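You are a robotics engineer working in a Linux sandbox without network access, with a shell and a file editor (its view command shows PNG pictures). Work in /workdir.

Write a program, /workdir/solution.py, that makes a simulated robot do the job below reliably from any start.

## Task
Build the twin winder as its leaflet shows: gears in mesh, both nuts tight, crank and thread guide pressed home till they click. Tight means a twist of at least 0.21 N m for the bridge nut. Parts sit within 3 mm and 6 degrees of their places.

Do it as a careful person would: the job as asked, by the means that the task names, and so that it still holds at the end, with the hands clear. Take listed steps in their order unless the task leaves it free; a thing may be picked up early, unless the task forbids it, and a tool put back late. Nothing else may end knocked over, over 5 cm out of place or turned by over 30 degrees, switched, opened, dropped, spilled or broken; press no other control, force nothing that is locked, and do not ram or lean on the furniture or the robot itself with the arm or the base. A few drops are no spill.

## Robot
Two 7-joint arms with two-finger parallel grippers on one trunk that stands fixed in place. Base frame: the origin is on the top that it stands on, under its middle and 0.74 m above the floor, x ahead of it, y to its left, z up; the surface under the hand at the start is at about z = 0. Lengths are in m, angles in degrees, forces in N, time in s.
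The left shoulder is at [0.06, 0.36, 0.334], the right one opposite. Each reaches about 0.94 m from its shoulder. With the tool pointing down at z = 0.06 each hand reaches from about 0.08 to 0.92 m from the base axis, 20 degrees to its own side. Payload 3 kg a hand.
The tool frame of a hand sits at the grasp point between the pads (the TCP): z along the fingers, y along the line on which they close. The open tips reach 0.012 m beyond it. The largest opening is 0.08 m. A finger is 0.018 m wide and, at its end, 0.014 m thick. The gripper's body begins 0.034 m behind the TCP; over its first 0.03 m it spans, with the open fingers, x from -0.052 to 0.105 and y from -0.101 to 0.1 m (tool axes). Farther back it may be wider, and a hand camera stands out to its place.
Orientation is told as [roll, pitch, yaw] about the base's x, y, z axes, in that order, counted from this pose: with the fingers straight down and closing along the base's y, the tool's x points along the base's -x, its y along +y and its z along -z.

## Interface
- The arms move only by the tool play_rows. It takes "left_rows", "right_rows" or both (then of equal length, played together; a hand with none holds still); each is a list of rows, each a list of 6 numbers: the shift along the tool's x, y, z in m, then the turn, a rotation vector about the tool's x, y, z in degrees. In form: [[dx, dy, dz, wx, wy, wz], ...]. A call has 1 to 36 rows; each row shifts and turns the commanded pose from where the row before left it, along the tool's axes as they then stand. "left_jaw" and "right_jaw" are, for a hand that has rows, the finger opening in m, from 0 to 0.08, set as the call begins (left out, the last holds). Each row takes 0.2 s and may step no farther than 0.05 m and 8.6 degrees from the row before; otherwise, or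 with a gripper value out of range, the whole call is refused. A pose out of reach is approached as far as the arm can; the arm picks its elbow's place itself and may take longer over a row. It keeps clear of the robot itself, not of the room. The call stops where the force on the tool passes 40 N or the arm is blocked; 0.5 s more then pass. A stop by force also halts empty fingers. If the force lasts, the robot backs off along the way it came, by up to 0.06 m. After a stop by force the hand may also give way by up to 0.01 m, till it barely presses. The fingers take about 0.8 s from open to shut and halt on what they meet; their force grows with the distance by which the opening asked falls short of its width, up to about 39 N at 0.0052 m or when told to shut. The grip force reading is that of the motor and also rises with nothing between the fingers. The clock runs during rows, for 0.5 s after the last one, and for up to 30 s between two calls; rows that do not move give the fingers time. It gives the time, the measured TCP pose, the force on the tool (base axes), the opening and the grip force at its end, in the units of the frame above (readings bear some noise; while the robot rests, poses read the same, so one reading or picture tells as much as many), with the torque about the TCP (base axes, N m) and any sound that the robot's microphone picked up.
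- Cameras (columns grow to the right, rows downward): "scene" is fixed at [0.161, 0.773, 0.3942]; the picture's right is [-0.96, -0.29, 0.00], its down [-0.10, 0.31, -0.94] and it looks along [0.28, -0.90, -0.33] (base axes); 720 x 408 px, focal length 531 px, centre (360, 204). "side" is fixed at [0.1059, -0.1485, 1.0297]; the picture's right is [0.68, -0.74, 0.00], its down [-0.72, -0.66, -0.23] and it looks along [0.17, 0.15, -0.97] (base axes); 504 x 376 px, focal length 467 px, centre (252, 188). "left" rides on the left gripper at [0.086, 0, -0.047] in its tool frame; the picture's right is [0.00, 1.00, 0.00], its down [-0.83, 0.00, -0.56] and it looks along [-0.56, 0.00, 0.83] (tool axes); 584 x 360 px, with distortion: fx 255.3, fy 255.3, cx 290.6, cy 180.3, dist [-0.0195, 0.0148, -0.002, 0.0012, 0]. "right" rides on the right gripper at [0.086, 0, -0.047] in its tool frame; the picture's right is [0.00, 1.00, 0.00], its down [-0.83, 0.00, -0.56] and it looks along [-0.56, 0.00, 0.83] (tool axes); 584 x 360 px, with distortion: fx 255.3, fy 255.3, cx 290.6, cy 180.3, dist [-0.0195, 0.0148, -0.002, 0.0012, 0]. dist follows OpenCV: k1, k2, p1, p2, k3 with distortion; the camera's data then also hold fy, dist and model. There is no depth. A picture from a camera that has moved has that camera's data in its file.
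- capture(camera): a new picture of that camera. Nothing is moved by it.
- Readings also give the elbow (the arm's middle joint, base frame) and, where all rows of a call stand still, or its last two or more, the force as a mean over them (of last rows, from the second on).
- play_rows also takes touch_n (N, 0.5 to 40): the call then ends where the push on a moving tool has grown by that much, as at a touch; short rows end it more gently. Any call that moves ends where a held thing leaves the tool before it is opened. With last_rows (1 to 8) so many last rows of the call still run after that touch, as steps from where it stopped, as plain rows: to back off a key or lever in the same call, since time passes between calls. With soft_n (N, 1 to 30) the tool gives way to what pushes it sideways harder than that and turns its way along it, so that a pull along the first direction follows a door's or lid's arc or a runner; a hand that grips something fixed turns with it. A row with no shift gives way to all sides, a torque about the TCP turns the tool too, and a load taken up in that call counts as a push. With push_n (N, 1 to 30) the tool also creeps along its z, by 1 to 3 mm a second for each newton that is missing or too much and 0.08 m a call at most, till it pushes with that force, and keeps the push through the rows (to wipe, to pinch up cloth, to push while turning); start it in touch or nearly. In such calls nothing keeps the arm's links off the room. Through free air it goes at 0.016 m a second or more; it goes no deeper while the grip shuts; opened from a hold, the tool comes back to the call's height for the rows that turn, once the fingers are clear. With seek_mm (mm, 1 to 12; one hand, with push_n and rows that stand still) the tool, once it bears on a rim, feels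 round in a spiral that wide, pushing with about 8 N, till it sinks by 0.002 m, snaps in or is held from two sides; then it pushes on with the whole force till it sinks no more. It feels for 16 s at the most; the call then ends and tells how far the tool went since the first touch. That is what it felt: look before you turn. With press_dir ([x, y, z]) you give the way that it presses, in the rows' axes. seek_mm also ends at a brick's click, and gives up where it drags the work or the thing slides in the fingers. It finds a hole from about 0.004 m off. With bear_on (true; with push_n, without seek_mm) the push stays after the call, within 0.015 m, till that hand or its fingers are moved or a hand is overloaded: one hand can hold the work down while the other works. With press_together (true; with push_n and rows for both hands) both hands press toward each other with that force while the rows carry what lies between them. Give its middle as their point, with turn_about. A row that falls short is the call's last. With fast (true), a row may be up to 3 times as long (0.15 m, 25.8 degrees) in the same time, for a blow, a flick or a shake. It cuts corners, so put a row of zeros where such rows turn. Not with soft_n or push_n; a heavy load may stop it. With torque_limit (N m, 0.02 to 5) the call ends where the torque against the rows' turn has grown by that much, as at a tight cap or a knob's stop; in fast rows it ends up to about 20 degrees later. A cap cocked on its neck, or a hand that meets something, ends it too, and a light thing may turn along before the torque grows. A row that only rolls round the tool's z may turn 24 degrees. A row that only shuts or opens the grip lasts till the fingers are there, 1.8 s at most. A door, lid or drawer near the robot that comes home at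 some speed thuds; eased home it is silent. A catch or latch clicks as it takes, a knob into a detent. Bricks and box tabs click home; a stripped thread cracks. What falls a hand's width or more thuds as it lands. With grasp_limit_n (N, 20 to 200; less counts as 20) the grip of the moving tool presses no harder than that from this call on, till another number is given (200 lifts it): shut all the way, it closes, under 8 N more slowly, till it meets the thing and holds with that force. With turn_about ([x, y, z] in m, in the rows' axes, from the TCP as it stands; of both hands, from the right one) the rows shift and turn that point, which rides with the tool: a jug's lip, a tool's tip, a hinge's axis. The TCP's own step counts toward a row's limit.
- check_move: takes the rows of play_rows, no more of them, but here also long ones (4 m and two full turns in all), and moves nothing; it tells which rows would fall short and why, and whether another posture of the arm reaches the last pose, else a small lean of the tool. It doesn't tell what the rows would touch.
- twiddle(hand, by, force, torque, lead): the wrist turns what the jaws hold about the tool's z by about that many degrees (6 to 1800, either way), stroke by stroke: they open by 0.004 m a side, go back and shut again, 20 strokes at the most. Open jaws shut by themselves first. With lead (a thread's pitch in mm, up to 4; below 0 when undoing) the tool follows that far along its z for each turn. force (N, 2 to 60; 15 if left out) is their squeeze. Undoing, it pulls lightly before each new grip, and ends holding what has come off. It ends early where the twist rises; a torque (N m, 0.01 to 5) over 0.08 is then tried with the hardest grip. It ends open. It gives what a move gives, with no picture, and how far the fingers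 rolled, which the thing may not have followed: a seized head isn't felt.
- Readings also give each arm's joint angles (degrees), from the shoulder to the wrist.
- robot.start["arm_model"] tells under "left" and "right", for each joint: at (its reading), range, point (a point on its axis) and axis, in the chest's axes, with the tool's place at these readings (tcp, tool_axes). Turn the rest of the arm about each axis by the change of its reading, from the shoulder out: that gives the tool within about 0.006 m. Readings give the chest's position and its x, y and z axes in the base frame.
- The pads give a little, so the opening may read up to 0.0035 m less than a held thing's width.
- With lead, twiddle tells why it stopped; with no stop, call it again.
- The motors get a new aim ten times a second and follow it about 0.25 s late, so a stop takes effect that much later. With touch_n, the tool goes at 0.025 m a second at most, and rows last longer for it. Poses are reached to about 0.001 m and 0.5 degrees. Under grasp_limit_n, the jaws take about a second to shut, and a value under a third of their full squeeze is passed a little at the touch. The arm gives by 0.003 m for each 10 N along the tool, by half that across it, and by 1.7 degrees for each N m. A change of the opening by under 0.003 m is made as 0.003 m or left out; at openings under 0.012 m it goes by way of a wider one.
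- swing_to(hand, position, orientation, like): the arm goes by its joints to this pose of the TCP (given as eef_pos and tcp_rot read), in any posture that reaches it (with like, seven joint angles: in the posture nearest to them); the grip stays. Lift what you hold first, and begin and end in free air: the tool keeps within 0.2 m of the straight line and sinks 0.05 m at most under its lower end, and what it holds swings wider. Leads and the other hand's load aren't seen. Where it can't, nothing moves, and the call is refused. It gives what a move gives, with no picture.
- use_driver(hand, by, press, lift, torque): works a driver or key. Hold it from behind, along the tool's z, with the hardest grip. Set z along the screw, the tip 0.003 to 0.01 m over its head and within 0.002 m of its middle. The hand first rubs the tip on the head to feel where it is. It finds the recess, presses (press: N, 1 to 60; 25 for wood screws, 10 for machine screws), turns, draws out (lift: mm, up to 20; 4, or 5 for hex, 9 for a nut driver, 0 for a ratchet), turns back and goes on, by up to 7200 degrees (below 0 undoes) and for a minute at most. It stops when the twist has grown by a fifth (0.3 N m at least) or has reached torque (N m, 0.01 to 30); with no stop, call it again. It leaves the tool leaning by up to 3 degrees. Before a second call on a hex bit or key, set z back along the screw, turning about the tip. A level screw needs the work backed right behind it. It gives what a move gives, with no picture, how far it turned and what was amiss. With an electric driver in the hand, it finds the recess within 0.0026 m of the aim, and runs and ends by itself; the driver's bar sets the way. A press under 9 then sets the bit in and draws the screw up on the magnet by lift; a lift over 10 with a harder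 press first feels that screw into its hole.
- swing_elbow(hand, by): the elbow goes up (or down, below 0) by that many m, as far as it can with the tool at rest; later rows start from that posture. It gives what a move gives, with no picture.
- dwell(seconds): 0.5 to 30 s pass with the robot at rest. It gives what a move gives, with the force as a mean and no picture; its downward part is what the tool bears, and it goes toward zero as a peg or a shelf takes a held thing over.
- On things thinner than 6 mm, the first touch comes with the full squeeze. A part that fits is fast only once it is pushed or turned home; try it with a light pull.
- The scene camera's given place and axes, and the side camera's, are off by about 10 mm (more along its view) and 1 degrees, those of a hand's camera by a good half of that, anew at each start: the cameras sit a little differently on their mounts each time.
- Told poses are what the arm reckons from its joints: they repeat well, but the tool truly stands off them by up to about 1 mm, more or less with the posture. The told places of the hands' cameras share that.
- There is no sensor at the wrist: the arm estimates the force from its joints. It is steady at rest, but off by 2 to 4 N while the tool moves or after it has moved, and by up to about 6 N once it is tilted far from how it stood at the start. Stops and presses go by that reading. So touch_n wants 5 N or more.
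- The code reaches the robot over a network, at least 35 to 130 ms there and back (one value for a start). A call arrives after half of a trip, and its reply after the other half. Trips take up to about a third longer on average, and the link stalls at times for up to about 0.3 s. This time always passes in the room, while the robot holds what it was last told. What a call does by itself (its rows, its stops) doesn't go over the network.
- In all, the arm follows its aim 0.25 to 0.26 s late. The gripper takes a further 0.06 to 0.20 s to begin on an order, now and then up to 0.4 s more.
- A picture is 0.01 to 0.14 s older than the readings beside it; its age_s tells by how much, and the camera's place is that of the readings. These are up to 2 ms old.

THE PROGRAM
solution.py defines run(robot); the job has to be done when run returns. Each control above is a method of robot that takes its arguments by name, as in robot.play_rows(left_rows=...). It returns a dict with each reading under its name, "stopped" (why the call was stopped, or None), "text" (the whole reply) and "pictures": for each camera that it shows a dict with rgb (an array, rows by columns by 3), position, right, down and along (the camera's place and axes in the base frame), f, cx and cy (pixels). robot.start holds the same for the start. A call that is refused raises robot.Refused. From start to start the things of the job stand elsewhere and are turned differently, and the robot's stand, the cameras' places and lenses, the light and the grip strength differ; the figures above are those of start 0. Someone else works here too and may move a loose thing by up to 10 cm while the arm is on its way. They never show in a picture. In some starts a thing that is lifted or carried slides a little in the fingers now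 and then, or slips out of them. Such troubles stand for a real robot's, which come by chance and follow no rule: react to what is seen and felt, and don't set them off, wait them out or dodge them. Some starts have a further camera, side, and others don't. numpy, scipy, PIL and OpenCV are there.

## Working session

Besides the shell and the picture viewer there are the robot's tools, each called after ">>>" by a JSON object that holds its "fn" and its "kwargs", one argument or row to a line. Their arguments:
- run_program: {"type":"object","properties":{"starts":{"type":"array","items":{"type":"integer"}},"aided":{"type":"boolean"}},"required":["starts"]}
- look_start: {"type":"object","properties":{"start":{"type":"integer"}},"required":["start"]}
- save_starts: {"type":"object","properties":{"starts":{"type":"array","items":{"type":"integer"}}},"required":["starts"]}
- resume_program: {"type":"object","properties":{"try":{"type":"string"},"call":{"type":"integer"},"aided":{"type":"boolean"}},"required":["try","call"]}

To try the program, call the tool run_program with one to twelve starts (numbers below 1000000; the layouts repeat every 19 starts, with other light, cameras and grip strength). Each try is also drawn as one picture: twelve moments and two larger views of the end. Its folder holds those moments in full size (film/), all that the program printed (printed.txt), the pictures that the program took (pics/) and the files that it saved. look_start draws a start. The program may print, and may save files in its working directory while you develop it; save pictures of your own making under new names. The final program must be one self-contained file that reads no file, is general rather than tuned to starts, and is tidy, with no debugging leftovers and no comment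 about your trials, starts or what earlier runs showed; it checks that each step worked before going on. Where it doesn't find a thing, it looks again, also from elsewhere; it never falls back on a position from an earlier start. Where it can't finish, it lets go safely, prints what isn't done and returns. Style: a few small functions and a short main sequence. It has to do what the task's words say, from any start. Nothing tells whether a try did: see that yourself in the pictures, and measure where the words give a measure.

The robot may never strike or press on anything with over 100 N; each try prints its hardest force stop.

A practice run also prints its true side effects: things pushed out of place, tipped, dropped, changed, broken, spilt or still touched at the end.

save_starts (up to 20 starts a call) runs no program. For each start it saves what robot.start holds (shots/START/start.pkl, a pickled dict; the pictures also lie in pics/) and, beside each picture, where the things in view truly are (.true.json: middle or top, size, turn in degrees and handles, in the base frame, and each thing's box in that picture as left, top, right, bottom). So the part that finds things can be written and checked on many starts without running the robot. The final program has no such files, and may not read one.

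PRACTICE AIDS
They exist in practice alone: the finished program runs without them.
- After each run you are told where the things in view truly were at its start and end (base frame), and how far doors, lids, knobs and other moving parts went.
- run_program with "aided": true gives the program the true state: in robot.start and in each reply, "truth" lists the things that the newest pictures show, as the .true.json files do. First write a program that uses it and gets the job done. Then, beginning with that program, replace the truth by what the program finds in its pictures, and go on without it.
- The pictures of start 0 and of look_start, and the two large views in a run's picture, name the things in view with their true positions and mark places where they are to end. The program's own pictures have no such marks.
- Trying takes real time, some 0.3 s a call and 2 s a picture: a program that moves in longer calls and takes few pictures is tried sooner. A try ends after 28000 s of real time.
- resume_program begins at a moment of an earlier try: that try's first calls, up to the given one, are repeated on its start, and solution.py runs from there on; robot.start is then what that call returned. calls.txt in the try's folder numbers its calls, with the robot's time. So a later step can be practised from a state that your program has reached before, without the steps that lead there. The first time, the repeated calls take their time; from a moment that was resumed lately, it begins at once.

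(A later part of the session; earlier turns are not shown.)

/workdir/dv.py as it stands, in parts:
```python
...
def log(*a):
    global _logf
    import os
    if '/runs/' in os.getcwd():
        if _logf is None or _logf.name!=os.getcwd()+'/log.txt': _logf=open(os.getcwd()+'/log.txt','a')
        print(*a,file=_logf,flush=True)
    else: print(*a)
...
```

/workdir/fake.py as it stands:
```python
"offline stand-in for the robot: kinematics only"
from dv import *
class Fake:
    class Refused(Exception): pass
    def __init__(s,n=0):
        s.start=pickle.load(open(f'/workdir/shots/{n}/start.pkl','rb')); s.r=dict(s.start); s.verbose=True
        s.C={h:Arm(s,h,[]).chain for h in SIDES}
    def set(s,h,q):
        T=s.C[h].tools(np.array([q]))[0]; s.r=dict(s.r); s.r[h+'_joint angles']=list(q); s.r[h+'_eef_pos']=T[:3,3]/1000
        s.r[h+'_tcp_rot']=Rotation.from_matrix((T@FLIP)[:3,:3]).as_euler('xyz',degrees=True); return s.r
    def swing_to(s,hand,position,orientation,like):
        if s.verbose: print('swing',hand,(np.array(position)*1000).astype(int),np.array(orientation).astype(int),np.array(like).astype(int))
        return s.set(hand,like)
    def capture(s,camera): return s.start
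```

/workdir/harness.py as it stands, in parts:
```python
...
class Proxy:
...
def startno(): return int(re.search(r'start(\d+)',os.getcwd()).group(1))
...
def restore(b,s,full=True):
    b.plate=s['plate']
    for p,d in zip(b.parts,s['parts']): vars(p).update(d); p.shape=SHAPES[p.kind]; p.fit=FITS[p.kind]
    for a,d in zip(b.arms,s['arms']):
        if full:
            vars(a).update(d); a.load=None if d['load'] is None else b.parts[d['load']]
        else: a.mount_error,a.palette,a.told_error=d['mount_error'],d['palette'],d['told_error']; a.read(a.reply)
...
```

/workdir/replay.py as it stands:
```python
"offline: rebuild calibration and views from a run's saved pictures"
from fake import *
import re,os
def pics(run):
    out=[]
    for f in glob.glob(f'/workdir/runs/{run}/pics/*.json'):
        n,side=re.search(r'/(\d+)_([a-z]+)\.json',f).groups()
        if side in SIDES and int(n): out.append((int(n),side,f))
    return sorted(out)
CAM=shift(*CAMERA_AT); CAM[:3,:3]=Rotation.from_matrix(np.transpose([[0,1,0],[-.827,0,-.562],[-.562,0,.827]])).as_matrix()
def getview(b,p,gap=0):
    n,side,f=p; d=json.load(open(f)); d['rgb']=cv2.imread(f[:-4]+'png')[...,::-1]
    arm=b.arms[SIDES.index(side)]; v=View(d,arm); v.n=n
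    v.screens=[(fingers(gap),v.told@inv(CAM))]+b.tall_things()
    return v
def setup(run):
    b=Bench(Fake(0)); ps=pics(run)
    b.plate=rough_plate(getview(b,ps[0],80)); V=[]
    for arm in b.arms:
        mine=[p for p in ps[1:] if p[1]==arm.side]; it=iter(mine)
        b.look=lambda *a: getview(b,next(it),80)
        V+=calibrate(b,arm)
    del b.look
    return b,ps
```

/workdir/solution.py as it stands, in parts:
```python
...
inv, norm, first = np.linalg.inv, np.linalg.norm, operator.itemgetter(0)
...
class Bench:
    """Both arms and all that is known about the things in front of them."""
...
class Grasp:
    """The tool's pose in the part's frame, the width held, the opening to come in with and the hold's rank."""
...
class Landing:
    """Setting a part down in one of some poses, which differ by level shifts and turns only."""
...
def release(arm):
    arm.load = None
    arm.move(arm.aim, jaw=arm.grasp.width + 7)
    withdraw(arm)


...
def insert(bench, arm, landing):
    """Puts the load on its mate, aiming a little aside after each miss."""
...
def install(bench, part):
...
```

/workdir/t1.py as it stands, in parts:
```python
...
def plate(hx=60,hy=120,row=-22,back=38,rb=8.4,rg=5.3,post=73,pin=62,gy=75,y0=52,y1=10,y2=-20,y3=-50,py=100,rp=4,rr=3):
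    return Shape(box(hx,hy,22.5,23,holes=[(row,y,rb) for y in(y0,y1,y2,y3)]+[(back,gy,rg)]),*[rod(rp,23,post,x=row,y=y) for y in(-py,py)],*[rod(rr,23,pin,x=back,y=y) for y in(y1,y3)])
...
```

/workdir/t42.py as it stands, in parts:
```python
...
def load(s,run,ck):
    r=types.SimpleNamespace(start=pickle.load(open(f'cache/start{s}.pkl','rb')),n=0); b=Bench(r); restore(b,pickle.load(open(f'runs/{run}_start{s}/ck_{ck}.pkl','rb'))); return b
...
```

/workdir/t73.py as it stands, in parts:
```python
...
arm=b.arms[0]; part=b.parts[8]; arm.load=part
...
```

```bash
cd /workdir && cat src/l_*.py src/m_*.py; cat harness.py s_dev.py dv.py
```

```text
# ---------------------------------------------------------------- putting a part in its place

NUT_TORQUE, LIGHT_PUSH = 0.26, 7
# Where to aim in one try after another: across the hand camera's view and along it, where it judges less well.
AIMS = np.array(sorted(flat_grid(3)[:, :2], key=lambda aim: norm(aim * [1.9, 1]))) * [0.7, 0.85] - [0, 0.3]


def sight_plate(bench, view, screens):
    """The plate's pose as this view has it."""
    def moved(x, _=None):
        return bench.plate @ shift(*x[:2]) @ turn(z=x[2])

    found = fit(PLATE, [view], moved, [2, 2, 0.5], [5, 3, 2, 2], screens)
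    log("  plate", found)
    return moved(found)


def enter(bench, arm, place, misses):
    """Lowers the load onto its mate till it bears. Tells the pose that the tool has when the load is home."""
    part, entry = arm.load, arm.load.fit.entry
    check_hold(arm)
    arm.move(shift(z=entry + 12) @ bench.plate @ place @ inv(arm.in_hand), wait=1)
    check_hold(arm)
    view = bench.view(arm)
    view.screens += bench.things()[3:]
    sight_load(arm, view, felt=misses > 0)
    plate = sight_plate(bench, view, [(part.shape, arm.tool @ arm.in_hand)])
    shot(bench, view, [(part.shape, arm.tool @ arm.in_hand), (PLATE, plate)])
    home = shift(*turn(z=yaw_of(view.pose))[:2, :2] @ AIMS[misses]) @ plate @ place @ inv(arm.in_hand)
    log("  want", (inv(arm.told_error) @ home)[:3, 3])
    arm.move(arm.lag() @ shift(z=entry + 5) @ home, step=2.5)
    arm.move(*(arm.lag() @ shift(z=height) @ home for height in (entry + 2.5, -4)), step=2.5, touch_n=6)
    log("  height", round((arm.tool - home)[2, 3], 1))
    check_hold(arm)
    if norm((arm.tool - home)[:2, 3]) > 3.5:
        raise Setback(f"the {part.kind} has come down beside its place")
    return home


def mesh(bench, arm, home):
    """Eases a wheel that stands on its neighbour's teeth away from them, and turns it, till it drops in."""
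    tries = [shift(*away * bench.plate[:3, 1]) @ arm.turned(teeth * arm.load.shape.period)
             for away, teeth in ((1.2, 0), (2, 0), (1.6, 0.25), (1.6, -0.25), (1.6, 0.5))]
    for eased in tries:
        if 4 < (arm.tool - home)[2, 3] < 10.5:
            arm.move(shift(z=2) @ arm.tool, shift(z=2) @ eased, step=2.5)
            arm.move(shift(z=-12) @ eased, step=2.5, touch_n=6); log("  height", round((arm.tool - home)[2, 3], 1))


def work_down(arm, home):
    """Twists the load under a push till it sinks no more. Near the seat the push is light, or it would slam home."""
    way, push = arm.load.fit, LIGHT_PUSH
    for _ in range(8):
        before = arm.tool
        arm.move(*(arm.turned(way.twist * side) for side in (1, -1, 1, -1, 0)), step=2, wait=3, push_n=push)
        height, sank = (arm.tool - home)[2, 3], (before - arm.tool)[2, 3] > 0.6
        log("  height", round(height, 1))
        if height < -3.5 or not sank and (height < 6 or push > LIGHT_PUSH):
            return
        push = LIGHT_PUSH if sank else way.push


def insert(bench, arm, landing):
    """Puts the load on its mate, aiming a little aside after each miss."""
    part, seat = arm.load, carry(bench, arm, landing)
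    for misses in range(part.fit.tries):
        home = enter(bench, arm, inv(bench.plate) @ seat, misses)
        if "gear" in part.kind:
            mesh(bench, arm, home)
        if part.fit.push and 0.8 + 2.2 * part.fit.clicks < (arm.tool - home)[2, 3] < part.fit.entry - 1.5:
            work_down(arm, home)
        check_hold(arm)
        height = (arm.tool - home)[2, 3]
        if height < part.fit.started:
            part.pose = shift(z=max(0, height)) @ seat @ turn(z=yaw_of(inv(seat) @ arm.tool @ arm.in_hand))
            return
        if 1.2 < height - part.fit.entry < 8:  # It bore early, so it hangs lower in the fingers than was thought.
            arm.in_hand = inv(arm.tool) @ shift(z=part.fit.entry - height) @ arm.tool @ arm.in_hand
    raise Setback(f"the {part.kind} does not go in")


def height_over(part, seat):
    """How high the part stands over its seat; endless unless it is on its mate."""
    offset = middle_of(part.shape, part.pose) - middle_of(part.shape, seat)
    return offset[2] if norm(offset[:2]) < 2.5 and abs(part.pose[2, 2]) > 0.99 else np.inf


def press(bench, part, seat):
    """Presses on the part with the fingertips, harder if need be, and tells whether it is home."""
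    height = height_over(part, seat)
    arm, tool = come_over(bench, spun(seat @ shift(z=part.fit.face + height + 12) @ FLIP), part.fit.gap)
    for force, slack in ((part.fit.press, 2), (part.fit.press + 7, 3)):
        arm.move(shift(z=-height - 18) @ tool, step=1.3, touch_n=force)
        off = abs((inv(arm.told_error) @ arm.tool - tool)[2, 3] + height)
        log("  pressed", round((inv(arm.told_error) @ arm.tool - tool)[2, 3] + height, 1), arm.heard)
        home = bench.clicked() and off < 4.5 if part.fit.clicks else off < slack
        if home:
            break
        arm.move(shift(z=6) @ arm.tool)
    withdraw(arm)
    return home


def tighten(bench, seat):
    """Runs the nut down till it stops and adds a slow stroke in the hardest grip. Tells whether it took the twist."""
    def set_true():
        return tool @ turn(z=yaw_of(inv(tool) @ arm.tool))

    arm, tool = come_over(bench, spun(seat @ shift(z=21) @ FLIP), 42)
    for _ in range(14):
        arm.move(set_true(), step=3, touch_n=9, jaw=42)
        turning = arm.read(arm.robot.twiddle(hand=arm.side, by=480, force=40, lead=1.25, torque=NUT_TORQUE))
        if arm.gap < 22:  # The fingers have closed on the bare post.
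            withdraw(arm)
            return False
        if not turning:
            break
    tight = arm.stopped_by("torque")
    arm.move(set_true() @ shift(z=3) @ turn(z=-60), step=4, jaw=38)
    arm.move(arm.aim, jaw=0, wait=2)
    end = arm.aim @ turn(z=60)
    if not tight:
        arm.move(end, step=1, torque_limit=NUT_TORQUE)
        tight = arm.stopped_by("torque")
    arm.move(end, step=1)
    arm.move(arm.aim, jaw=38, wait=2)
    withdraw(arm)
    return tight


def on_mate(part, seat, views, screens):
    """The likeliest pose of the part on the way up from its seat."""
    return best_shift(part.shape, seat, views, np.arange(0, part.fit.entry, 0.5)[:, None] * [0, 0, 1], screens)


def is_seen_home(bench, part, seat):
    views, screens = [bench.view(min(bench.arms, key=Arm.parked))], bench.things(part)
    pose = on_mate(part, shift(z=-height_over(part, seat)) @ part.pose, views, screens)
    offset = (best_shift(part.shape, pose, views, 1.5 * flat_grid(7), screens) - seat)[:3, 3]
    log("  seated", round(likeness(part.shape, pose, views, screens), 2), offset)
    return offset[2] < 5 and norm(offset[:2]) < 3.5 and likeness(part.shape, pose, views, screens) > 0.3

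# ---------------------------------------------------------------- the job


def search_views(bench, part):
    """Sets of views: round where the part was last seen, and then of everything."""
    if part.last_seen is not None:
        yield look_round(bench, (*part.last_seen[:2, 3], MAT_TOP))
    views = look_round(bench, bench.plate[:3, 3])
    for arm in sorted(bench.arms, key=Arm.parked):
        bench.park(arm.other)
        views += tour(bench, arm)
    yield views


def search(bench, part):
    """Finds a lost part, which may also have come to rest on its mate."""
    for views in search_views(bench, part):
        follow_mat(bench, views)
        seat = seat_for(bench, part)
        close, screens = closest_views(views, seat[:3, 3], 6), bench.things()
        score, pose = settle(part.shape, on_mate(part, seat, close, screens), close, screens)
        log("on mate", round(score, 2), (pose - seat)[:3, 3], len(close))
        part.pose = pose if score > 0.5 and len(close) > 2 else None
        recognise(bench, views)
        if part.pose is not None:
            log("found", part.kind, P(part.pose), getattr(part, "score", 0))
            return
    raise Setback(f"the {part.kind} is not to be seen")


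def seat_for(bench, part):
    """The part's place; a wheel is turned so that its teeth fall between those of the one before."""
    wheels = [other for other in bench.parts if other.fitted and "gear" in other.kind]
    if not wheels or "gear" not in part.kind:
        return bench.plate @ part.place
    teeth = (yaw_of(inv(bench.plate) @ wheels[-1].pose) - 90) / wheels[-1].shape.period
    return bench.plate @ part.place @ turn(z=part.shape.period * (0.5 - teeth) - 90)


def advance(bench, part):
    """One go at the part. Tells whether it is home."""
    if part.pose is None:
        search(bench, part)
    seat = seat_for(bench, part)
    if height_over(part, seat) > part.fit.started:
        arm, landing = pick(bench, part, seat)
        if not landing.on_seat:
            set_down(bench, arm, landing)
            return False
        insert(bench, arm, landing)
        release(arm)
    tight = part.kind != "nut" or tighten(bench, seat)
    if tight and (press(bench, part, seat) if part.fit.press else is_seen_home(bench, part, seat)):
        part.pose = shift(z=-height_over(part, seat)) @ part.pose
        return True
    part.lose(seat)
    raise Setback(f"the {part.kind} is not home")


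def install(bench, part):
    bench.arms[0].heard = bench.arms[1].heard = ""
    for _ in range(12):
        try:
            recover(bench)
            part.fitted = advance(bench, part)
        except Setback as setback:
            print(f"Setback: {setback}."); log("SETBACK", setback)
        if part.fitted:
            checkpoint(bench, part.kind)
            return
        if sum(arm.knocks for arm in bench.arms) > 2:
            break
    raise Setback(f"the {part.kind} could not be fitted")


def run(robot):
    bench = Bench(robot)
    try:
        survey(bench)
        for part in bench.parts:
            install(bench, part)
        print("The winder is built.")
    except (Setback, robot.Refused) as trouble:
        print(f"Stopped: {trouble}. Not done:", ", ".join(part.kind for part in bench.parts if not part.fitted))
    with contextlib.suppress(Setback, robot.Refused):
        recover(bench)
        for arm in bench.arms:
            bench.park(arm)
"dev only: logging robot proxy, checkpoints, survey cache"
from dv import *
import os,re
T0=time.time()
def short(t):
    for a,b in ((r'; the commanded pose[^|]*',''),(r'stops so far[^|]*',''),(r'the force on the tool changed by as much as was asked','touch'),(r'stopped in row (\d+) \((left|right) hand\)',r'STOP \1'),(r'the (left|right) tool went since the first touch','went')): t=re.sub(a,b,t)
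    return t
class Proxy:
    def __init__(s,r): s._r=r; s.start=r.start; s.Refused=r.Refused; s.n=0; s.quiet=False
    def __getattr__(s,k):
        f=getattr(s._r,k)
        def g(**a):
            s.n+=1
            try: r=f(**a)
            except s.Refused as e: log(f'    #{s.n} {k} REFUSED',e); s.n-=1; raise
            if k=='capture': log(f'    #{s.n} capture',a['camera']); return r
            h=a.get('hand') or ('left' if 'left_rows' in a else 'right')
            o={x:(round(y,4) if isinstance(y,float) else y) for x,y in a.items() if x not in('hand','position','orientation','like','press_dir',h+'_rows')}
            extra=short(' | '.join(l for l in r['text'].split('\n') if not re.match(r'(time|left_|right_|chest |(left|right) joints allow)',l)))
            log(f"    #{s.n} t{r['time']} w{time.time()-T0:.0f} {k[:5]} {h[0]}",o or '',np.multiply(r[h+'_eef_pos'],1000),'F',r[h+'_force'],'gap',round(r[h+'_finger_gap']*1000,1),extra[:400],*([r[h+'_joint angles'][6]] if k=='twiddle' else []))
            if k=='swing_to' and abs(np.subtract(r[h+'_joint angles'],a['like'])).max()>15: log('    posture differs',np.round(a['like']),r[h+'_joint angles'])
            return r
        return g
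def startno(): return int(re.search(r'start(\d+)',os.getcwd()).group(1))
def state(b):
    return dict(model=b.robot.start['arm_model'],plate=b.plate,n=b.robot.n,
      parts=[{k:v for k,v in vars(p).items() if k not in('shape','tried','place')} for p in b.parts],
      arms=[{k:(b.parts.index(v) if k=='load' and v else v) for k,v in vars(a).items() if k not in('robot','other','chain','reply')} for a in b.arms])
def restore(b,s,full=True):
    b.plate=s['plate']
    for p,d in zip(b.parts,s['parts']): vars(p).update(d); p.shape=SHAPES[p.kind]; p.fit=FITS[p.kind]
    for a,d in zip(b.arms,s['arms']):
        if full:
            vars(a).update(d); a.load=None if d['load'] is None else b.parts[d['load']]
        else: a.mount_error,a.palette,a.told_error=d['mount_error'],d['palette'],d['told_error']; a.read(a.reply)
def checkpoint(b,name=''):
    pickle.dump(state(b),open(f'ck_{b.robot.n}.pkl','wb')); log('== CHECKPOINT',b.robot.n,name)
import dv; dv.checkpoint=checkpoint
def begin(robot,resume=None):
    r=Proxy(robot)
    if resume:
        s=pickle.load(open(f'/workdir/runs/{resume[0]}/ck_{resume[1]}.pkl','rb'))
        base=pickle.load(open('/workdir/cache/start%d.pkl'%startno(),'rb'))
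        r.start={**base,**{k:v for k,v in robot.start.items()}}; r.n=s['n']; b=Bench(r); restore(b,s); return b
    os.makedirs('/workdir/cache',exist_ok=True)
    pickle.dump({k:v for k,v in robot.start.items() if k!='pictures'},open('/workdir/cache/start%d.pkl'%startno(),'wb'))
    b=Bench(r); f='/workdir/cache/survey%d.pkl'%startno()
    if os.path.exists(f): restore(b,pickle.load(open(f,'rb')),False)
    else:
        V=survey(b); pickle.dump(state(b),open(f,'wb'))
        pickle.dump({a.side:(a.mount_error,b.plate,[dict(rgb=x.rgb,lens=x.lens,told=a.told_error@x.told,screens=[p for s,p in x.screens if s is not LEAFLET]) for x in V if x.palette is a.palette]) for a in b.arms},open('survey.pkl','wb'))
        for a in b.arms: log('mount',P(a.mount_error),a.told_error[:3,3])
        log('plate',P(b.plate))
    for p in b.parts: log('part',p.kind,None if p.pose is None else P(p.pose),round(getattr(p,'score',0),2))
    return b
import sys
sys.path.insert(0,'/workdir')
from harness import *
def run(robot):
    bench=begin(robot)
    try:
        for part in bench.parts:
            if not part.fitted: install(bench, part)
        print("The winder is built.")
    except (Setback, robot.Refused) as trouble:
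        print(f"Stopped: {trouble}.")
    with contextlib.suppress(Setback, robot.Refused):
        recover(bench)
        for arm in bench.arms: bench.park(arm)
import glob,pickle,time,json,sys
exec(''.join(open(f).read() for f in sorted(glob.glob('/workdir/src/*.py'))))
from dev0 import loadpics,sheet,rect,proj
np.set_printoptions(precision=2,suppress=True,linewidth=170)
def overlay(view,items,centre=None,half=45,k=5,screens=()):
    if centre is None: x0=y0=0; im=view.rgb
    else:
        c=view.project(np.array([centre],float))[0]; x0,y0=int(c[0])-half,int(c[1])-half
        im=cv2.warpAffine(view.rgb,np.float32([[1,0,-x0],[0,1,-y0]]),(2*half,2*half))
    im=cv2.resize(im,None,fx=k,fy=k,interpolation=cv2.INTER_CUBIC)
    for shape,pose in items:
        for u,v in outline_in(view,shape,pose,screens)[1]:
            cv2.circle(im,(int(round((u-x0+.5)*k-.5)),int(round((v-y0+.5)*k-.5))),1 if k>1 else 0,(0,255,255),-1)
    return im
def edgescore(shape,views,pose):
    s=[]
    for v in views:
        _,px,n,_=outline_in(v,shape,pose)
        if len(px):
            g=norm(sample(v.log,(px+.6*n)[None])-sample(v.log,(px-.6*n)[None]),axis=-1)[0]; s.append(np.sqrt(g))
    return np.concatenate(s).mean()
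_logf=None
def log(*a):
    global _logf
    import os
    if '/runs/' in os.getcwd():
        if _logf is None or _logf.name!=os.getcwd()+'/log.txt': _logf=open(os.getcwd()+'/log.txt','a')
        print(*a,file=_logf,flush=True)
    else: print(*a)
def P(T): return np.r_[T[:3,3],rotvec(T)].round(2)
def shot(b,v,items,screens=()):
    cv2.imwrite(f'm{b.robot.n}.jpg',overlay(v,items,k=2,screens=screens)[...,::-1],[cv2.IMWRITE_JPEG_QUALITY,92])
def keep(arm,v):
    pickle.dump(dict(jpg=cv2.imencode('.png',v.rgb)[1],lens=v.lens,pose=v.pose,tool=arm.tool,in_hand=arm.in_hand,kind=arm.load.kind,gap=arm.gap,side=arm.side),open(f'sl_{arm.robot.n}.pkl','wb'))
```

```bash
cd /workdir && ls runs/062_start149 runs/062_start149/pics | head -80; sed -n 225,275p runs/062_start149/calls.txt | cut -c1-260; cat t73.py
```

```text
runs/062_start149:
calls.txt
film
film.png
pics
printed.txt
solution.py

runs/062_start149/pics:
000_left.json
000_left.png
000_right.json
000_right.png
000_scene.json
000_scene.png
000_side.json
000_side.png
004_left.json
004_left.png
006_left.json
006_left.png
009_left.json
009_left.png
011_left.json
011_left.png
014_left.json
014_left.png
016_left.json
016_left.png
018_left.json
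018_left.png
021_left.json
021_left.png
024_left.json
024_left.png
026_left.json
026_left.png
029_left.json
029_left.png
032_left.json
032_left.png
035_left.json
035_left.png
037_left.json
037_left.png
040_left.json
040_left.png
042_left.json
042_left.png
044_left.json
044_left.png
047_left.json
047_left.png
053_right.json
053_right.png
056_right.json
056_right.png
058_right.json
058_right.png
061_right.json
061_right.png
063_right.json
063_right.png
065_right.json
065_right.png
068_right.json
068_right.png
070_right.json
070_right.png
073_right.json
073_right.png
075_right.json
075_right.png
077_right.json
077_right.png
080_right.json
080_right.png
082_right.json
082_right.png
085_right.json
225 429.9 s swing_to
226 432.7 s swing_to
227 435.3 s swing_to
228 435.4 s capture
229 437.9 s play_rows
230 438.0 s capture
231 440.2 s play_rows
232 441.5 s play_rows
233 443.5 s play_rows
234 445.6 s swing_to
235 447.6 s play_rows
236 447.6 s capture
237 449.1 s play_rows
238 450.5 s play_rows
239 451.6 s play_rows
240 451.7 s capture
241 453.2 s play_rows
242 454.5 s play_rows
243 455.6 s play_rows
244 455.7 s capture
245 457.1 s play_rows
246 458.5 s play_rows
247 459.7 s play_rows
248 459.7 s capture
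249 461.0 s play_rows
250 462.6 s play_rows
251 463.5 s play_rows
252 463.5 s capture
253 464.8 s play_rows
254 466.2 s play_rows
255 467.3 s play_rows
256 467.4 s capture
257 468.6 s play_rows
258 470.2 s play_rows
259 471.3 s play_rows
260 471.4 s capture
261 472.8 s play_rows
262 478.7 s play_rows
263 479.7 s play_rows
264 481.6 s play_rows
265 486.0 s swing_to
266 488.4 s play_rows
267 491.9 s play_rows
268 493.7 s play_rows
269 495.9 s swing_to
270 498.1 s swing_to
271 498.1 s capture
272 500.5 s play_rows
273 500.5 s capture
274 503.0 s play_rows
275 504.5 s play_rows
from replay import *
import dv
dv.keep=dv.shot=lambda *a:None
b=Bench(Fake(0)); ps=pics('062_start149'); b.plate,cal=pickle.load(open('cache/c149.pkl','rb'))
for a,c in zip(b.arms,cal): a.mount_error,a.told_error,a.palette=c
arm=b.arms[0]; part=b.parts[8]; arm.load=part
V=[getview(b,p,17) for p in ps if p[0] in (272,276,280,284,289,293,297)]
ih0=inv(V[0].told@inv(CAM))@shift(z=63)@b.plate@part.place
def seq(f):
    arm.in_hand=ih0.copy()
    for i,v in enumerate(V):
        arm.tool=v.told@inv(CAM); f(arm,v,i>0); print(i,'foot',arm.in_hand[:3,3],'world off',arm.tool[:3,:3]@(arm.in_hand-ih0)[:3,3],'tilt',rotvec(arm.in_hand@inv(ih0)))
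if __name__=='__main__':
    print(ih0[:3,3]); seq(sight_load)
    v=V[0]; tool=v.told@inv(CAM)
    pts,px,n=outline_in(v,part.shape,tool@ih0,()); m,c=nearest_edges(v,px,n,3)
    for name,sel in (('foot',pts[:,2]<.1),('top',(pts[:,2]>31.9)&(n[:,1]>0)),('top-',(pts[:,2]>31.9)&(n[:,1]<0)),('flankL',(abs(pts[:,2]-16)<15.9)&(px[:,0]<283)),('flankR',(abs(pts[:,2]-16)<15.9)&(px[:,0]>283))): print(name,m[sel].round(1),c[sel].round(1),n[sel].mean(0))
```

```bash
cd /workdir && cat replay.py mkstate.py sheet.py; ls tries | tail; ls runs | tail -30
```

```text
"offline: rebuild calibration and views from a run's saved pictures"
from fake import *
import re,os
def pics(run):
    out=[]
    for f in glob.glob(f'/workdir/runs/{run}/pics/*.json'):
        n,side=re.search(r'/(\d+)_([a-z]+)\.json',f).groups()
        if side in SIDES and int(n): out.append((int(n),side,f))
    return sorted(out)
CAM=shift(*CAMERA_AT); CAM[:3,:3]=Rotation.from_matrix(np.transpose([[0,1,0],[-.827,0,-.562],[-.562,0,.827]])).as_matrix()
def getview(b,p,gap=0):
    n,side,f=p; d=json.load(open(f)); d['rgb']=cv2.imread(f[:-4]+'png')[...,::-1]
    arm=b.arms[SIDES.index(side)]; v=View(d,arm); v.n=n
    v.screens=[(fingers(gap),v.told@inv(CAM))]+b.tall_things()
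    return v
def setup(run):
    b=Bench(Fake(0)); ps=pics(run)
    b.plate=rough_plate(getview(b,ps[0],80)); V=[]
    for arm in b.arms:
        mine=[p for p in ps[1:] if p[1]==arm.side]; it=iter(mine)
        b.look=lambda *a: getview(b,next(it),80)
        V+=calibrate(b,arm)
    del b.look
    return b,ps
"offline: the survey of a finished try, as a dev cache"
from replay import *
import harness,dv
dv.log=lambda *a:None
run,last=sys.argv[1],int(sys.argv[2]); n=int(run.split('start')[1])
b,ps=setup(run); V=[getview(b,p,80) for p in ps[1:] if p[0]<=last]
bar=b.parts[10]; sl=b.plate@shift(125,0,19); bar.pose=settle(bar.shape,sl,closest_views(V,sl[:3,3],6),[])[1]
recognise(b,V); b.robot.n=0
for p in b.parts: print(p.kind,None if p.pose is None else P(p.pose))
pickle.dump(harness.state(b),open(f'cache/state{n}.pkl','wb'))
import sys,glob,cv2,numpy as np
run=sys.argv[1]; T=[]
for n in sys.argv[2:]:
    f=glob.glob(f'/workdir/runs/{run}/pics/{int(n):03d}_*.png')[0]
    im=cv2.resize(cv2.imread(f),(584,360)); cv2.putText(im,f.split('/')[-1],(5,22),0,0.7,(0,255,255),2); T.append(im)
while len(T)%3: T.append(T[0]*0)
cv2.imwrite('/tmp/sheet.png',np.vstack([np.hstack(T[i:i+3]) for i in range(0,len(T),3)]))
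tries
054_start128
054_start129
054_start130
054_start131
054_start132
054_start133
054_start134
054_start135
054_start136
054_start137
054_start138
054_start139
061_start113
061_start130
061_start24
061_start81
061_start91
061_start94
062_start140
062_start141
062_start142
062_start143
062_start144
062_start145
062_start147
062_start148
062_start149
062_start150
062_start151
062_start152
```

```bash
cd /workdir && sed -n 205,226p runs/062_start149/calls.txt | cut -c1-200; cat > s_res.py <<'E'
import sys
sys.path.insert(0,'/workdir')
from harness import *
def run(robot):
    n=startno()
    r=Proxy(robot); base=pickle.load(open(f'/workdir/shots/{n}/start.pkl','rb'))
    r.start={**base,**{k:v for k,v in robot.start.items() if k!='pictures'}}
    b=Bench(r); restore(b,pickle.load(open(f'/workdir/cache/state{n}.pkl','rb')),False)
    if n==149:
        for p in b.parts[:8]: p.fitted=True; p.pose=b.plate@p.place
        for p in b.parts[8:10]: install(b,p)
E
cp s_res.py solution.py; cat fake.py
```

```text
205 389.6 s swing_to
206 392.8 s swing_to
207 395.7 s swing_to
208 398.6 s swing_to
209 398.6 s capture
210 400.8 s play_rows
211 400.9 s capture
212 403.6 s play_rows
213 405.0 s play_rows
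214 406.7 s play_rows
215 409.9 s swing_to
216 412.3 s play_rows
217 412.3 s capture
218 413.6 s play_rows
219 416.5 s play_rows
220 418.0 s play_rows
221 419.8 s play_rows
222 419.8 s capture
223 423.8 s swing_to
224 427.0 s swing_to
225 429.9 s swing_to
226 432.7 s swing_to
"offline stand-in for the robot: kinematics only"
from dv import *
class Fake:
    class Refused(Exception): pass
    def __init__(s,n=0):
        s.start=pickle.load(open(f'/workdir/shots/{n}/start.pkl','rb')); s.r=dict(s.start); s.verbose=True
        s.C={h:Arm(s,h,[]).chain for h in SIDES}
    def set(s,h,q):
        T=s.C[h].tools(np.array([q]))[0]; s.r=dict(s.r); s.r[h+'_joint angles']=list(q); s.r[h+'_eef_pos']=T[:3,3]/1000
        s.r[h+'_tcp_rot']=Rotation.from_matrix((T@FLIP)[:3,:3]).as_euler('xyz',degrees=True); return s.r
    def swing_to(s,hand,position,orientation,like):
        if s.verbose: print('swing',hand,(np.array(position)*1000).astype(int),np.array(orientation).astype(int),np.array(like).astype(int))
        return s.set(hand,like)
    def capture(s,camera): return s.start
```

>>> {"fn": "resume_program", "kwargs": {
  "try": "062_start149",
  "call": 224
}}

```text
start 149: the program ran to its end; ended at 508 s after 40 calls; force stops 0; side effects: none; picture: runs/064_start149/film.png
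truly, at the start (base frame, m): brass bush middle [0.205, 0.062, 0.018], turned 127.0 degrees; brass bush middle [0.328, 0.096, 0.018], turned -95.0 degrees; brass bush middle [0.438, 0.104, 0.018], turned 124.0 degrees; brass bush middle [0.37, 0.094, 0.018], turned 167.0 degrees; big gear middle [0.144, 0.233, 0.049], turned 134.0 degrees; spindle gear middle [0.198, -0.066, 0.042], turned 54.0 degrees; idler gear middle [0.107, 0.023, 0.025], turned -171.0 degrees; spindle gear middle [0.423, 0.182, 0.042], turned -116.0 degrees; bridge bar middle [0.415, -0.07, 0.023], turned -90.0 degrees; spacer tube middle [0.142, -0.246, 0.025], turned 20.0 degrees; red thread bobbin middle [0.245, -0.3, 0.016], turned -90.0 degrees; red thread reel middle [0.282, -0.427, 0.033], turned 58.0 degrees; spacer tube middle [0.286, -0.227, 0.025], turned 138.0 degrees; green thread bobbin middle [0.192, -0.194, 0.016], turned -118.0 degrees; green thread reel middle [0.222, -0.462, 0.015], turned 2.0 degrees; bridge nut middle [0.334, -0.234, 0.016], turned -143.0 degrees
truly, at the end (base frame, m): brass bush middle [0.269, -0.09, 0.024], turned 127.0 degrees; brass bush middle [0.268, -0.059, 0.024], turned -139.0 degrees; brass bush middle [0.268, -0.018, 0.024], turned 86.0 degrees; brass bush middle [0.268, -0.12, 0.024], turned -94.0 degrees; big gear middle [0.268, -0.018, 0.059], turned -132.0 degrees; spindle gear middle [0.269, -0.12, 0.052], turned -1.0 degrees; idler gear middle [0.269, -0.09, 0.044], turned 140.0 degrees; spindle gear middle [0.268, -0.059, 0.052], turned -180.0 degrees; bridge bar middle [0.415, -0.07, 0.023], turned -90.0 degrees; spacer tube middle [0.268, 0.03, 0.041], turned -10.0 degrees; red thread bobbin middle [0.245, -0.3, 0.016], turned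 -90.0 degrees; red thread reel middle [0.282, -0.427, 0.033], turned 58.0 degrees; spacer tube middle [0.268, -0.17, 0.041], turned 139.0 degrees; green thread bobbin middle [0.192, -0.194, 0.016], turned -118.0 degrees; green thread reel middle [0.222, -0.462, 0.015], turned 2.0 degrees; bridge nut middle [0.334, -0.234, 0.016], turned -143.0 degrees
```

```bash
cd /workdir && ./mk && cut -c1-220 runs/064_start149/log.txt
```

```text
1736 lines; over 120 columns: 0
plan spacer [ 141. -247.    9.] 0 seat 0 4.6 left slant 22 22 at [ 1.  1. 32.] 32 [ 62  17  17 125  28  25 -74]
    #1 t428.7 w478 swing r  [-197.2 -713.8  231.1] F [0.4, -0.5, 0.1] gap 14.8 
    #2 t432.2 w480 swing l  [412.6 717.9 278.1] F [-0.2, 1.3, 0.5] gap 21.6 
    #3 t434.8 w482 swing l  [541.3  67.4 329.6] F [0.3, 1.8, 0.5] gap 21.6 
    posture differs [ 17.  -1.  11. 123.  18.  51. -50.] [-6.7, -1.5, 34.6, 123.0, 18.4, 50.9, -50.6]
    #4 t438.2 w485 swing l  [ 151.7 -234.8  175.3] F [0.6, 0.8, -0.4] gap 21.6 
    #5 capture left
    #6 t440.8 w487 play_ l {'left_jaw': 0.032} [ 151.9 -233.9   77.1] F [0.6, 1.0, 0.7] gap 31.7 
    #7 capture left
  locate 0.69 [0.26 0.12 0.02] [-0.  0. -0.]
    #8 t443.3 w490 play_ l {'touch_n': 9} [ 142.5 -245.1   41.2] F [1.4, 0.9, 0.1] gap 31.7 
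    #9 t444.6 w494 play_ l {'left_jaw': 0.0} [ 142.5 -245.2   41.4] F [1.5, 0.7, 0.6] gap 17.3 
    #10 t446.7 w497 play_ l  [ 142.9 -244.7  174.9] F [0.5, 0.0, -0.4] gap 17.3 
    #11 t448.9 w500 swing l  [269.6  29.6 175.5] F [1.3, 1.4, 1.4] gap 17.3 
    #12 t450.7 w503 play_ l  [269.   30.  120.2] F [1.2, 0.9, 1.4] gap 17.3 
    #13 capture left
  free [ 0.09 -0.16 -1.04  0.01  0.48 -0.02]
  hand [-1.06 -0.43 -0.01  0.01  0.42 -0.09] 0.3
  plate [0.3  0.05 0.04]
  want [270.1   30.03  56.94]
    #14 t452.0 w505 play_ l  [270.1  30.3 113.3] F [0.9, 0.1, 0.8] gap 17.3 
    #15 t457.6 w526 play_ l {'touch_n': 6} [269.5  29.9  57.5] F [-1.5, 3.2, 1.7] gap 17.3 STOP 25: touch
  height 0.6
    #16 t459.4 w531 play_ l {'left_jaw': 0.025} [269.5  29.9  57.5] F [1.8, 1.1, -0.4] gap 25.2 
    #17 t461.4 w532 play_ l  [290.7  37.8 174.1] F [2.4, 2.0, -1.0] gap 25.2 
    #18 t465.7 w535 swing l  [268.3  29.7 174.8] F [1.5, 1.8, 1.2] gap 25.2 
    #19 t468.0 w537 play_ l {'left_jaw': 0.013} [268.6  29.5  83.4] F [1.3, 0.4, 0.4] gap 13.0 
    #20 t471.7 w546 play_ l {'touch_n': 12} [268.6  29.4  69.5] F [0.6, 1.4, 0.5] gap 13.0 STOP 15: touch
  pressed 0.5 
    #21 t473.4 w549 play_ l  [268.1  29.  173.8] F [-0.4, 0.3, -1.3] gap 13.0 
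== CHECKPOINT 21 spacer
plan spacer [ 286. -227.    9.] 0 seat 0 0.8 left slant 0 0 at [-0.  0. 30.] 32 [ 68  24   0 109   0  46  18]
    #22 t475.7 w552 swing r  [-318.9 -578.3  231.2] F [0.8, -0.9, -1.2] gap 14.8 
    #23 t477.8 w554 swing l  [ 286.2 -228.1  175. ] F [1.3, 1.1, -0.3] gap 13.0 
    #24 capture left
    #25 t480.2 w557 play_ l {'left_jaw': 0.032} [ 285.9 -227.6   76.7] F [1.4, 0.7, -1.0] gap 32.0 
    #26 capture left
  locate 0.71 [0.06 0.16 0.01] [-0. -0. -0.]
    #27 t482.7 w559 play_ l {'touch_n': 9} [ 286.4 -227.5   37.8] F [0.9, 1.6, 1.2] gap 32.0 
    #28 t484.2 w565 play_ l {'left_jaw': 0.0} [ 286.5 -227.5   37.9] F [1.2, 1.6, 1.5] gap 16.9 
    #29 t486.2 w569 play_ l  [ 286.7 -227.   174. ] F [0.6, 0.1, -0.2] gap 16.9 
    #30 t487.4 w571 swing l  [ 267.6 -170.2  175.7] F [1.5, 0.0, 1.0] gap 16.9 
    #31 t489.3 w573 play_ l  [ 269.4 -170.6  117. ] F [1.0, 1.6, 0.7] gap 16.9 
    #32 capture left
  free [-0.76  0.17 -0.01  0.   -0.72 -0.01]
  hand [-0.82  0.15  0.    0.   -0.47 -0.01] 0.34
  plate [0.1  0.13 0.09]
  want [ 268.24 -170.27   53.84]
    #33 t490.7 w576 play_ l  [ 267.9 -170.1  110. ] F [1.0, 0.6, 0.2] gap 16.9 
    #34 t496.4 w590 play_ l {'touch_n': 6} [ 268.2 -170.2   53.7] F [1.0, 1.4, 1.6] gap 16.9 STOP 25: touch
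  height -0.1
    #35 t497.3 w592 play_ l {'left_jaw': 0.025} [ 268.2 -170.2   53.6] F [1.1, 1.6, 1.1] gap 24.8 
    #36 t499.2 w594 play_ l  [ 268.  -170.2  174.2] F [1.3, 1.6, -0.5] gap 24.8 
    #37 t500.2 w595 swing l  [ 267.5 -170.6  174.5] F [1.1, 0.2, 1.2] gap 24.8 
    #38 t502.6 w596 play_ l {'left_jaw': 0.013} [ 268.3 -170.3   83. ] F [0.9, 0.6, 0.4] gap 13.0 
    #39 t506.3 w604 play_ l {'touch_n': 12} [ 268.  -171.3   69.3] F [1.4, 1.7, 2.7] gap 13.0 STOP 16: touch
  pressed 0.3 
    #40 t508.2 w607 play_ l  [ 267.7 -170.3  174.1] F [2.0, 0.9, 0.9] gap 13.0 
== CHECKPOINT 40 spacer
```

```bash
cd /workdir && python3 - <<'E'
from t73 import *
pickle.dump(ih0,open('cache/ih149.pkl','wb')); print(ih0)
E
cat > s_res.py <<'E'
import sys
sys.path.insert(0,'/workdir')
from harness import *
def run(robot):
    n=startno()
    r=Proxy(robot); base=pickle.load(open(f'/workdir/shots/{n}/start.pkl','rb'))
    r.start={**base,**{k:v for k,v in robot.start.items() if k!='pictures'}}
    b=Bench(r); restore(b,pickle.load(open(f'/workdir/cache/state{n}.pkl','rb')),False)
    if n==149:
        for p in b.parts[:8]: p.fitted=True; p.pose=b.plate@p.place
        part=b.parts[8]; arm=b.arms[0]; ih=pickle.load(open('/workdir/cache/ih149.pkl','rb'))
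        arm.load,arm.in_hand,arm.grasp,part.pose=part,ih,Grasp(inv(ih),18,32),None
        seat=b.plate@part.place
        try:
            insert(b,arm,Landing(b,part,seat[None],on_seat=True)); release(arm)
        except Setback as e: log('SETBACK',e)
        install(b,part)
E
cp s_res.py solution.py
```

```text
[[ 0.88  0.29 -0.38 10.6 ]
 [ 0.31 -0.95 -0.    2.23]
 [-0.36 -0.12 -0.93 31.3 ]
 [ 0.    0.    0.    1.  ]]
```

>>> {"fn": "resume_program", "kwargs": {
  "try": "062_start149",
  "call": 234
}}

```text
start 149: the program ran to its end; ended at 475 s after 15 calls; force stops 0; side effects: none; picture: runs/065_start149/film.png
truly, at the start (base frame, m): brass bush middle [0.205, 0.062, 0.018], turned 127.0 degrees; brass bush middle [0.328, 0.096, 0.018], turned -95.0 degrees; brass bush middle [0.438, 0.104, 0.018], turned 124.0 degrees; brass bush middle [0.37, 0.094, 0.018], turned 167.0 degrees; big gear middle [0.144, 0.233, 0.049], turned 134.0 degrees; spindle gear middle [0.198, -0.066, 0.042], turned 54.0 degrees; idler gear middle [0.107, 0.023, 0.025], turned -171.0 degrees; spindle gear middle [0.423, 0.182, 0.042], turned -116.0 degrees; bridge bar middle [0.415, -0.07, 0.023], turned -90.0 degrees; spacer tube middle [0.142, -0.246, 0.025], turned 20.0 degrees; red thread bobbin middle [0.245, -0.3, 0.016], turned -90.0 degrees; red thread reel middle [0.282, -0.427, 0.033], turned 58.0 degrees; spacer tube middle [0.286, -0.227, 0.025], turned 138.0 degrees; green thread bobbin middle [0.192, -0.194, 0.016], turned -118.0 degrees; green thread reel middle [0.222, -0.462, 0.015], turned 2.0 degrees; bridge nut middle [0.334, -0.234, 0.016], turned -143.0 degrees
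truly, at the end (base frame, m): brass bush middle [0.268, -0.09, 0.024], turned 127.0 degrees; brass bush middle [0.268, -0.059, 0.024], turned -139.0 degrees; big gear middle [0.268, -0.018, 0.059], turned -132.0 degrees; spindle gear middle [0.268, -0.12, 0.052], turned -1.0 degrees; idler gear middle [0.269, -0.09, 0.044], turned 140.0 degrees; spindle gear middle [0.268, -0.059, 0.052], turned -180.0 degrees; bridge bar middle [0.415, -0.07, 0.023], turned -90.0 degrees; spacer tube middle [0.268, 0.03, 0.041], turned -10.0 degrees; red thread bobbin middle [0.245, -0.3, 0.016], turned -90.0 degrees; red thread reel middle [0.282, -0.427, 0.033], turned 58.0 degrees; spacer tube middle [0.286, -0.227, 0.025], turned 138.0 degrees; green thread bobbin middle [0.192, -0.194, 0.016], turned -118.0 degrees; green thread reel middle [0.222, -0.462, 0.015], turned 2.0 degrees; bridge nut middle [0.334, -0.234, 0.016], turned -143.0 degrees; bridge nut middle [0.402, -0.253, 0.016], turned -173.0 degrees; crank middle [0.453, -0.341, 0.014], turned -26.0 degrees
```

```bash
cd /workdir && ./mk && cut -c1-220 runs/065_start149/log.txt; python3 t73.py 2>&1 | cut -c1-250; python3 - <<'E'
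import sys; sys.path.insert(0,'/workdir')
from t73 import *
for v in V: print((v.told@inv(CAM))[:3,3])
E
```

```text
1736 lines; over 120 columns: 0
    #1 t447.8 w28 swing l  [268.9  32.1 175.1] F [0.0, 0.2, 0.6] gap 16.9 
    #2 t449.6 w30 play_ l  [269.1  32.  120.3] F [0.7, 1.8, 0.6] gap 16.9 
    #3 capture left
  free [ 0.07 -0.04 -0.19  0.    0.22 -0.01]
  hand [-0.22 -0.12 -0.   -0.    0.05  0.02] 0.19
  plate [0.22 0.06 0.07]
  want [269.13  32.07  57.29]
    #4 t450.9 w33 play_ l  [268.7  32.2 113.2] F [1.4, 2.5, 0.6] gap 16.9 
    #5 t452.4 w37 play_ l {'touch_n': 6} [269.1  31.3 108.3] F [1.0, -2.8, 0.3] gap 16.9 STOP 4: touch
  height 51.0
    #6 t453.5 w39 play_ l  [269.7  32.8 120.1] F [0.5, 1.0, -0.8] gap 16.9 
    #7 capture left
  free [ 0.69 -1.93 -0.86  0.08  0.11 -0.26]
  hand [-0.18 -1.97 -0.    0.01  0.31 -0.14] 0.29
  plate [0.13 0.11 0.05]
  want [269.02  30.03  57.22]
    #8 t454.9 w42 play_ l  [269.2  30.6 112.9] F [1.2, 2.3, 1.5] gap 16.9 
    #9 t460.3 w55 play_ l {'touch_n': 6} [269.2  29.9  57.5] F [2.0, 0.5, -0.2] gap 16.9 STOP 24: touch
  height 0.3
    #10 t461.3 w57 play_ l {'left_jaw': 0.025} [269.2  29.9  57.4] F [2.0, 0.4, -0.4] gap 24.8 
    #11 t463.2 w59 play_ l  [288.8  37.  174.6] F [0.8, 1.4, 0.8] gap 24.8 
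    #12 t467.5 w62 swing l  [267.9  30.  174.7] F [0.8, 0.8, 0.6] gap 24.8 
    #13 t469.9 w64 play_ l {'left_jaw': 0.013} [267.9  29.9  81.9] F [1.8, 1.4, 0.9] gap 13.0 
    #14 t473.4 w71 play_ l {'touch_n': 12} [268.1  29.   69.5] F [0.4, 0.1, -1.2] gap 13.0 STOP 15: touch
  pressed 0.5 
    #15 t475.1 w73 play_ l  [267.4  29.9 174.5] F [2.1, 0.8, 0.8] gap 13.0 
== CHECKPOINT 15 spacer
[10.6   2.23 31.3 ]
  free [ 0.58  0.16 -1.44 -0.    0.61 -0.05]
  hand [-1.8  -0.26 -0.    0.05  0.01 -0.74] 0.25
0 foot [ 8.83  1.8  31.3 ] world off [-1.68 -0.1   0.67] tilt [ 0.05  0.01 -0.74]
  free [ 2.13  0.51 -1.37  0.02  0.76 -0.19]
  hand [-0.29 -0.01 -0.    0.02 -0.03 -0.32] 0.25
1 foot [ 8.54  1.73 31.3 ] world off [-1.96 -0.14  0.79] tilt [ 0.07 -0.02 -1.06]
  free [ 2.3   0.43 -1.29 -0.01  0.69 -0.08]
  hand [-0.06 -0.04 -0.    0.01  0.16 -0.16] 0.25
2 foot [ 8.58  1.67 31.28] world off [-1.94 -0.05  0.79] tilt [ 0.08  0.15 -1.22]
  free [ 2.07  0.42 -1.12 -0.    0.4  -0.09]
  hand [-0.06  0.03 -0.    0.02  0.05 -0.25] 0.25
3 foot [ 8.55  1.65 31.27] world off [-1.97 -0.04  0.8 ] tilt [ 0.1   0.19 -1.48]
  free [ 1.89  0.34 -0.95 -0.06  0.55  0.14]
  hand [ 0.07 -0.01 -0.    0.    0.07 -0.06] 0.26
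4 foot [ 8.66  1.62 31.26] world off [-1.88  0.03  0.76] tilt [ 0.1   0.27 -1.54]
  free [ 1.67  0.37 -0.89 -0.05  0.55  0.1 ]
  hand [-0.01  0.05 -0.    0.01  0.1  -0.22] 0.26
5 foot [ 8.72  1.62 31.25] world off [-1.83  0.05  0.74] tilt [ 0.12  0.37 -1.76]
  free [ 1.7   0.33 -0.94 -0.04  0.45  0.07]
  hand [-0.12  0.   -0.    0.01  0.1  -0.16] 0.25
6 foot [ 8.66  1.6  31.23] world off [-1.88  0.07  0.78] tilt [ 0.13  0.47 -1.92]
foot [-1.  -1.  -1.4 -1.1 -1.  -1.2 -0.5  0.6 -0.5 -1.  -1.1 -1.1] [1. 1. 1. 1. 1. 1. 1. 1. 1. 1. 1. 1.] [ 0.03 -0.77]
top [ 1.1  0.7  0.6 -3.   0.5  2.7 -0.4 -0.   0.6 -2.6 -2.4  0.  -0.2  0.3  0.6  0.8 -2.2] [0.5 0.3 0.8 0.  1.  1.  0.5 0.2 0.5 0.5 0.5 0.5 0.4 0.7 0.9 0.9 0.8] [0.1  0.96]
top- [ 1.5 -0.5 -0.1  0.3  0.6  0.7 -1.9  1.4 -2.8  1.2  1.8  1.5  1.3  1.2  0.9 -2.8  0.9] [0.9 1.  0.9 0.9 0.9 0.8 0.9 0.6 0.9 0.5 0.3 0.9 0.9 0.8 0.5 0.7 0.6] [ 0.01 -0.96]
flankL [-0.8 -0.8 -0.5 -0.5 -0.8 -0.5 -0.6 -0.8 -0.8 -0.6  0.  -3.2 -3.2 -1.2  0.5  0.9] [1.  1.  1.  1.  1.  1.  1.  1.  1.  1.  1.  0.  0.  0.9 0.9 0.9] [1.   0.06]
flankR [ 1.4  1.4  1.1  1.   1.1  1.3  0.8  1.  -0. ] [1.  1.  1.  1.  1.  1.  0.9 0.9 0.5] [ 1.   -0.04]
[269.08  32.19 120.99]
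[271.02  32.31 122.21]
[274.26  32.56 122.25]
[275.71  33.74 121.2 ]
[276.78  33.81 121.1 ]
[276.87  33.88 121.94]
[278.46  33.34 121.15]
```

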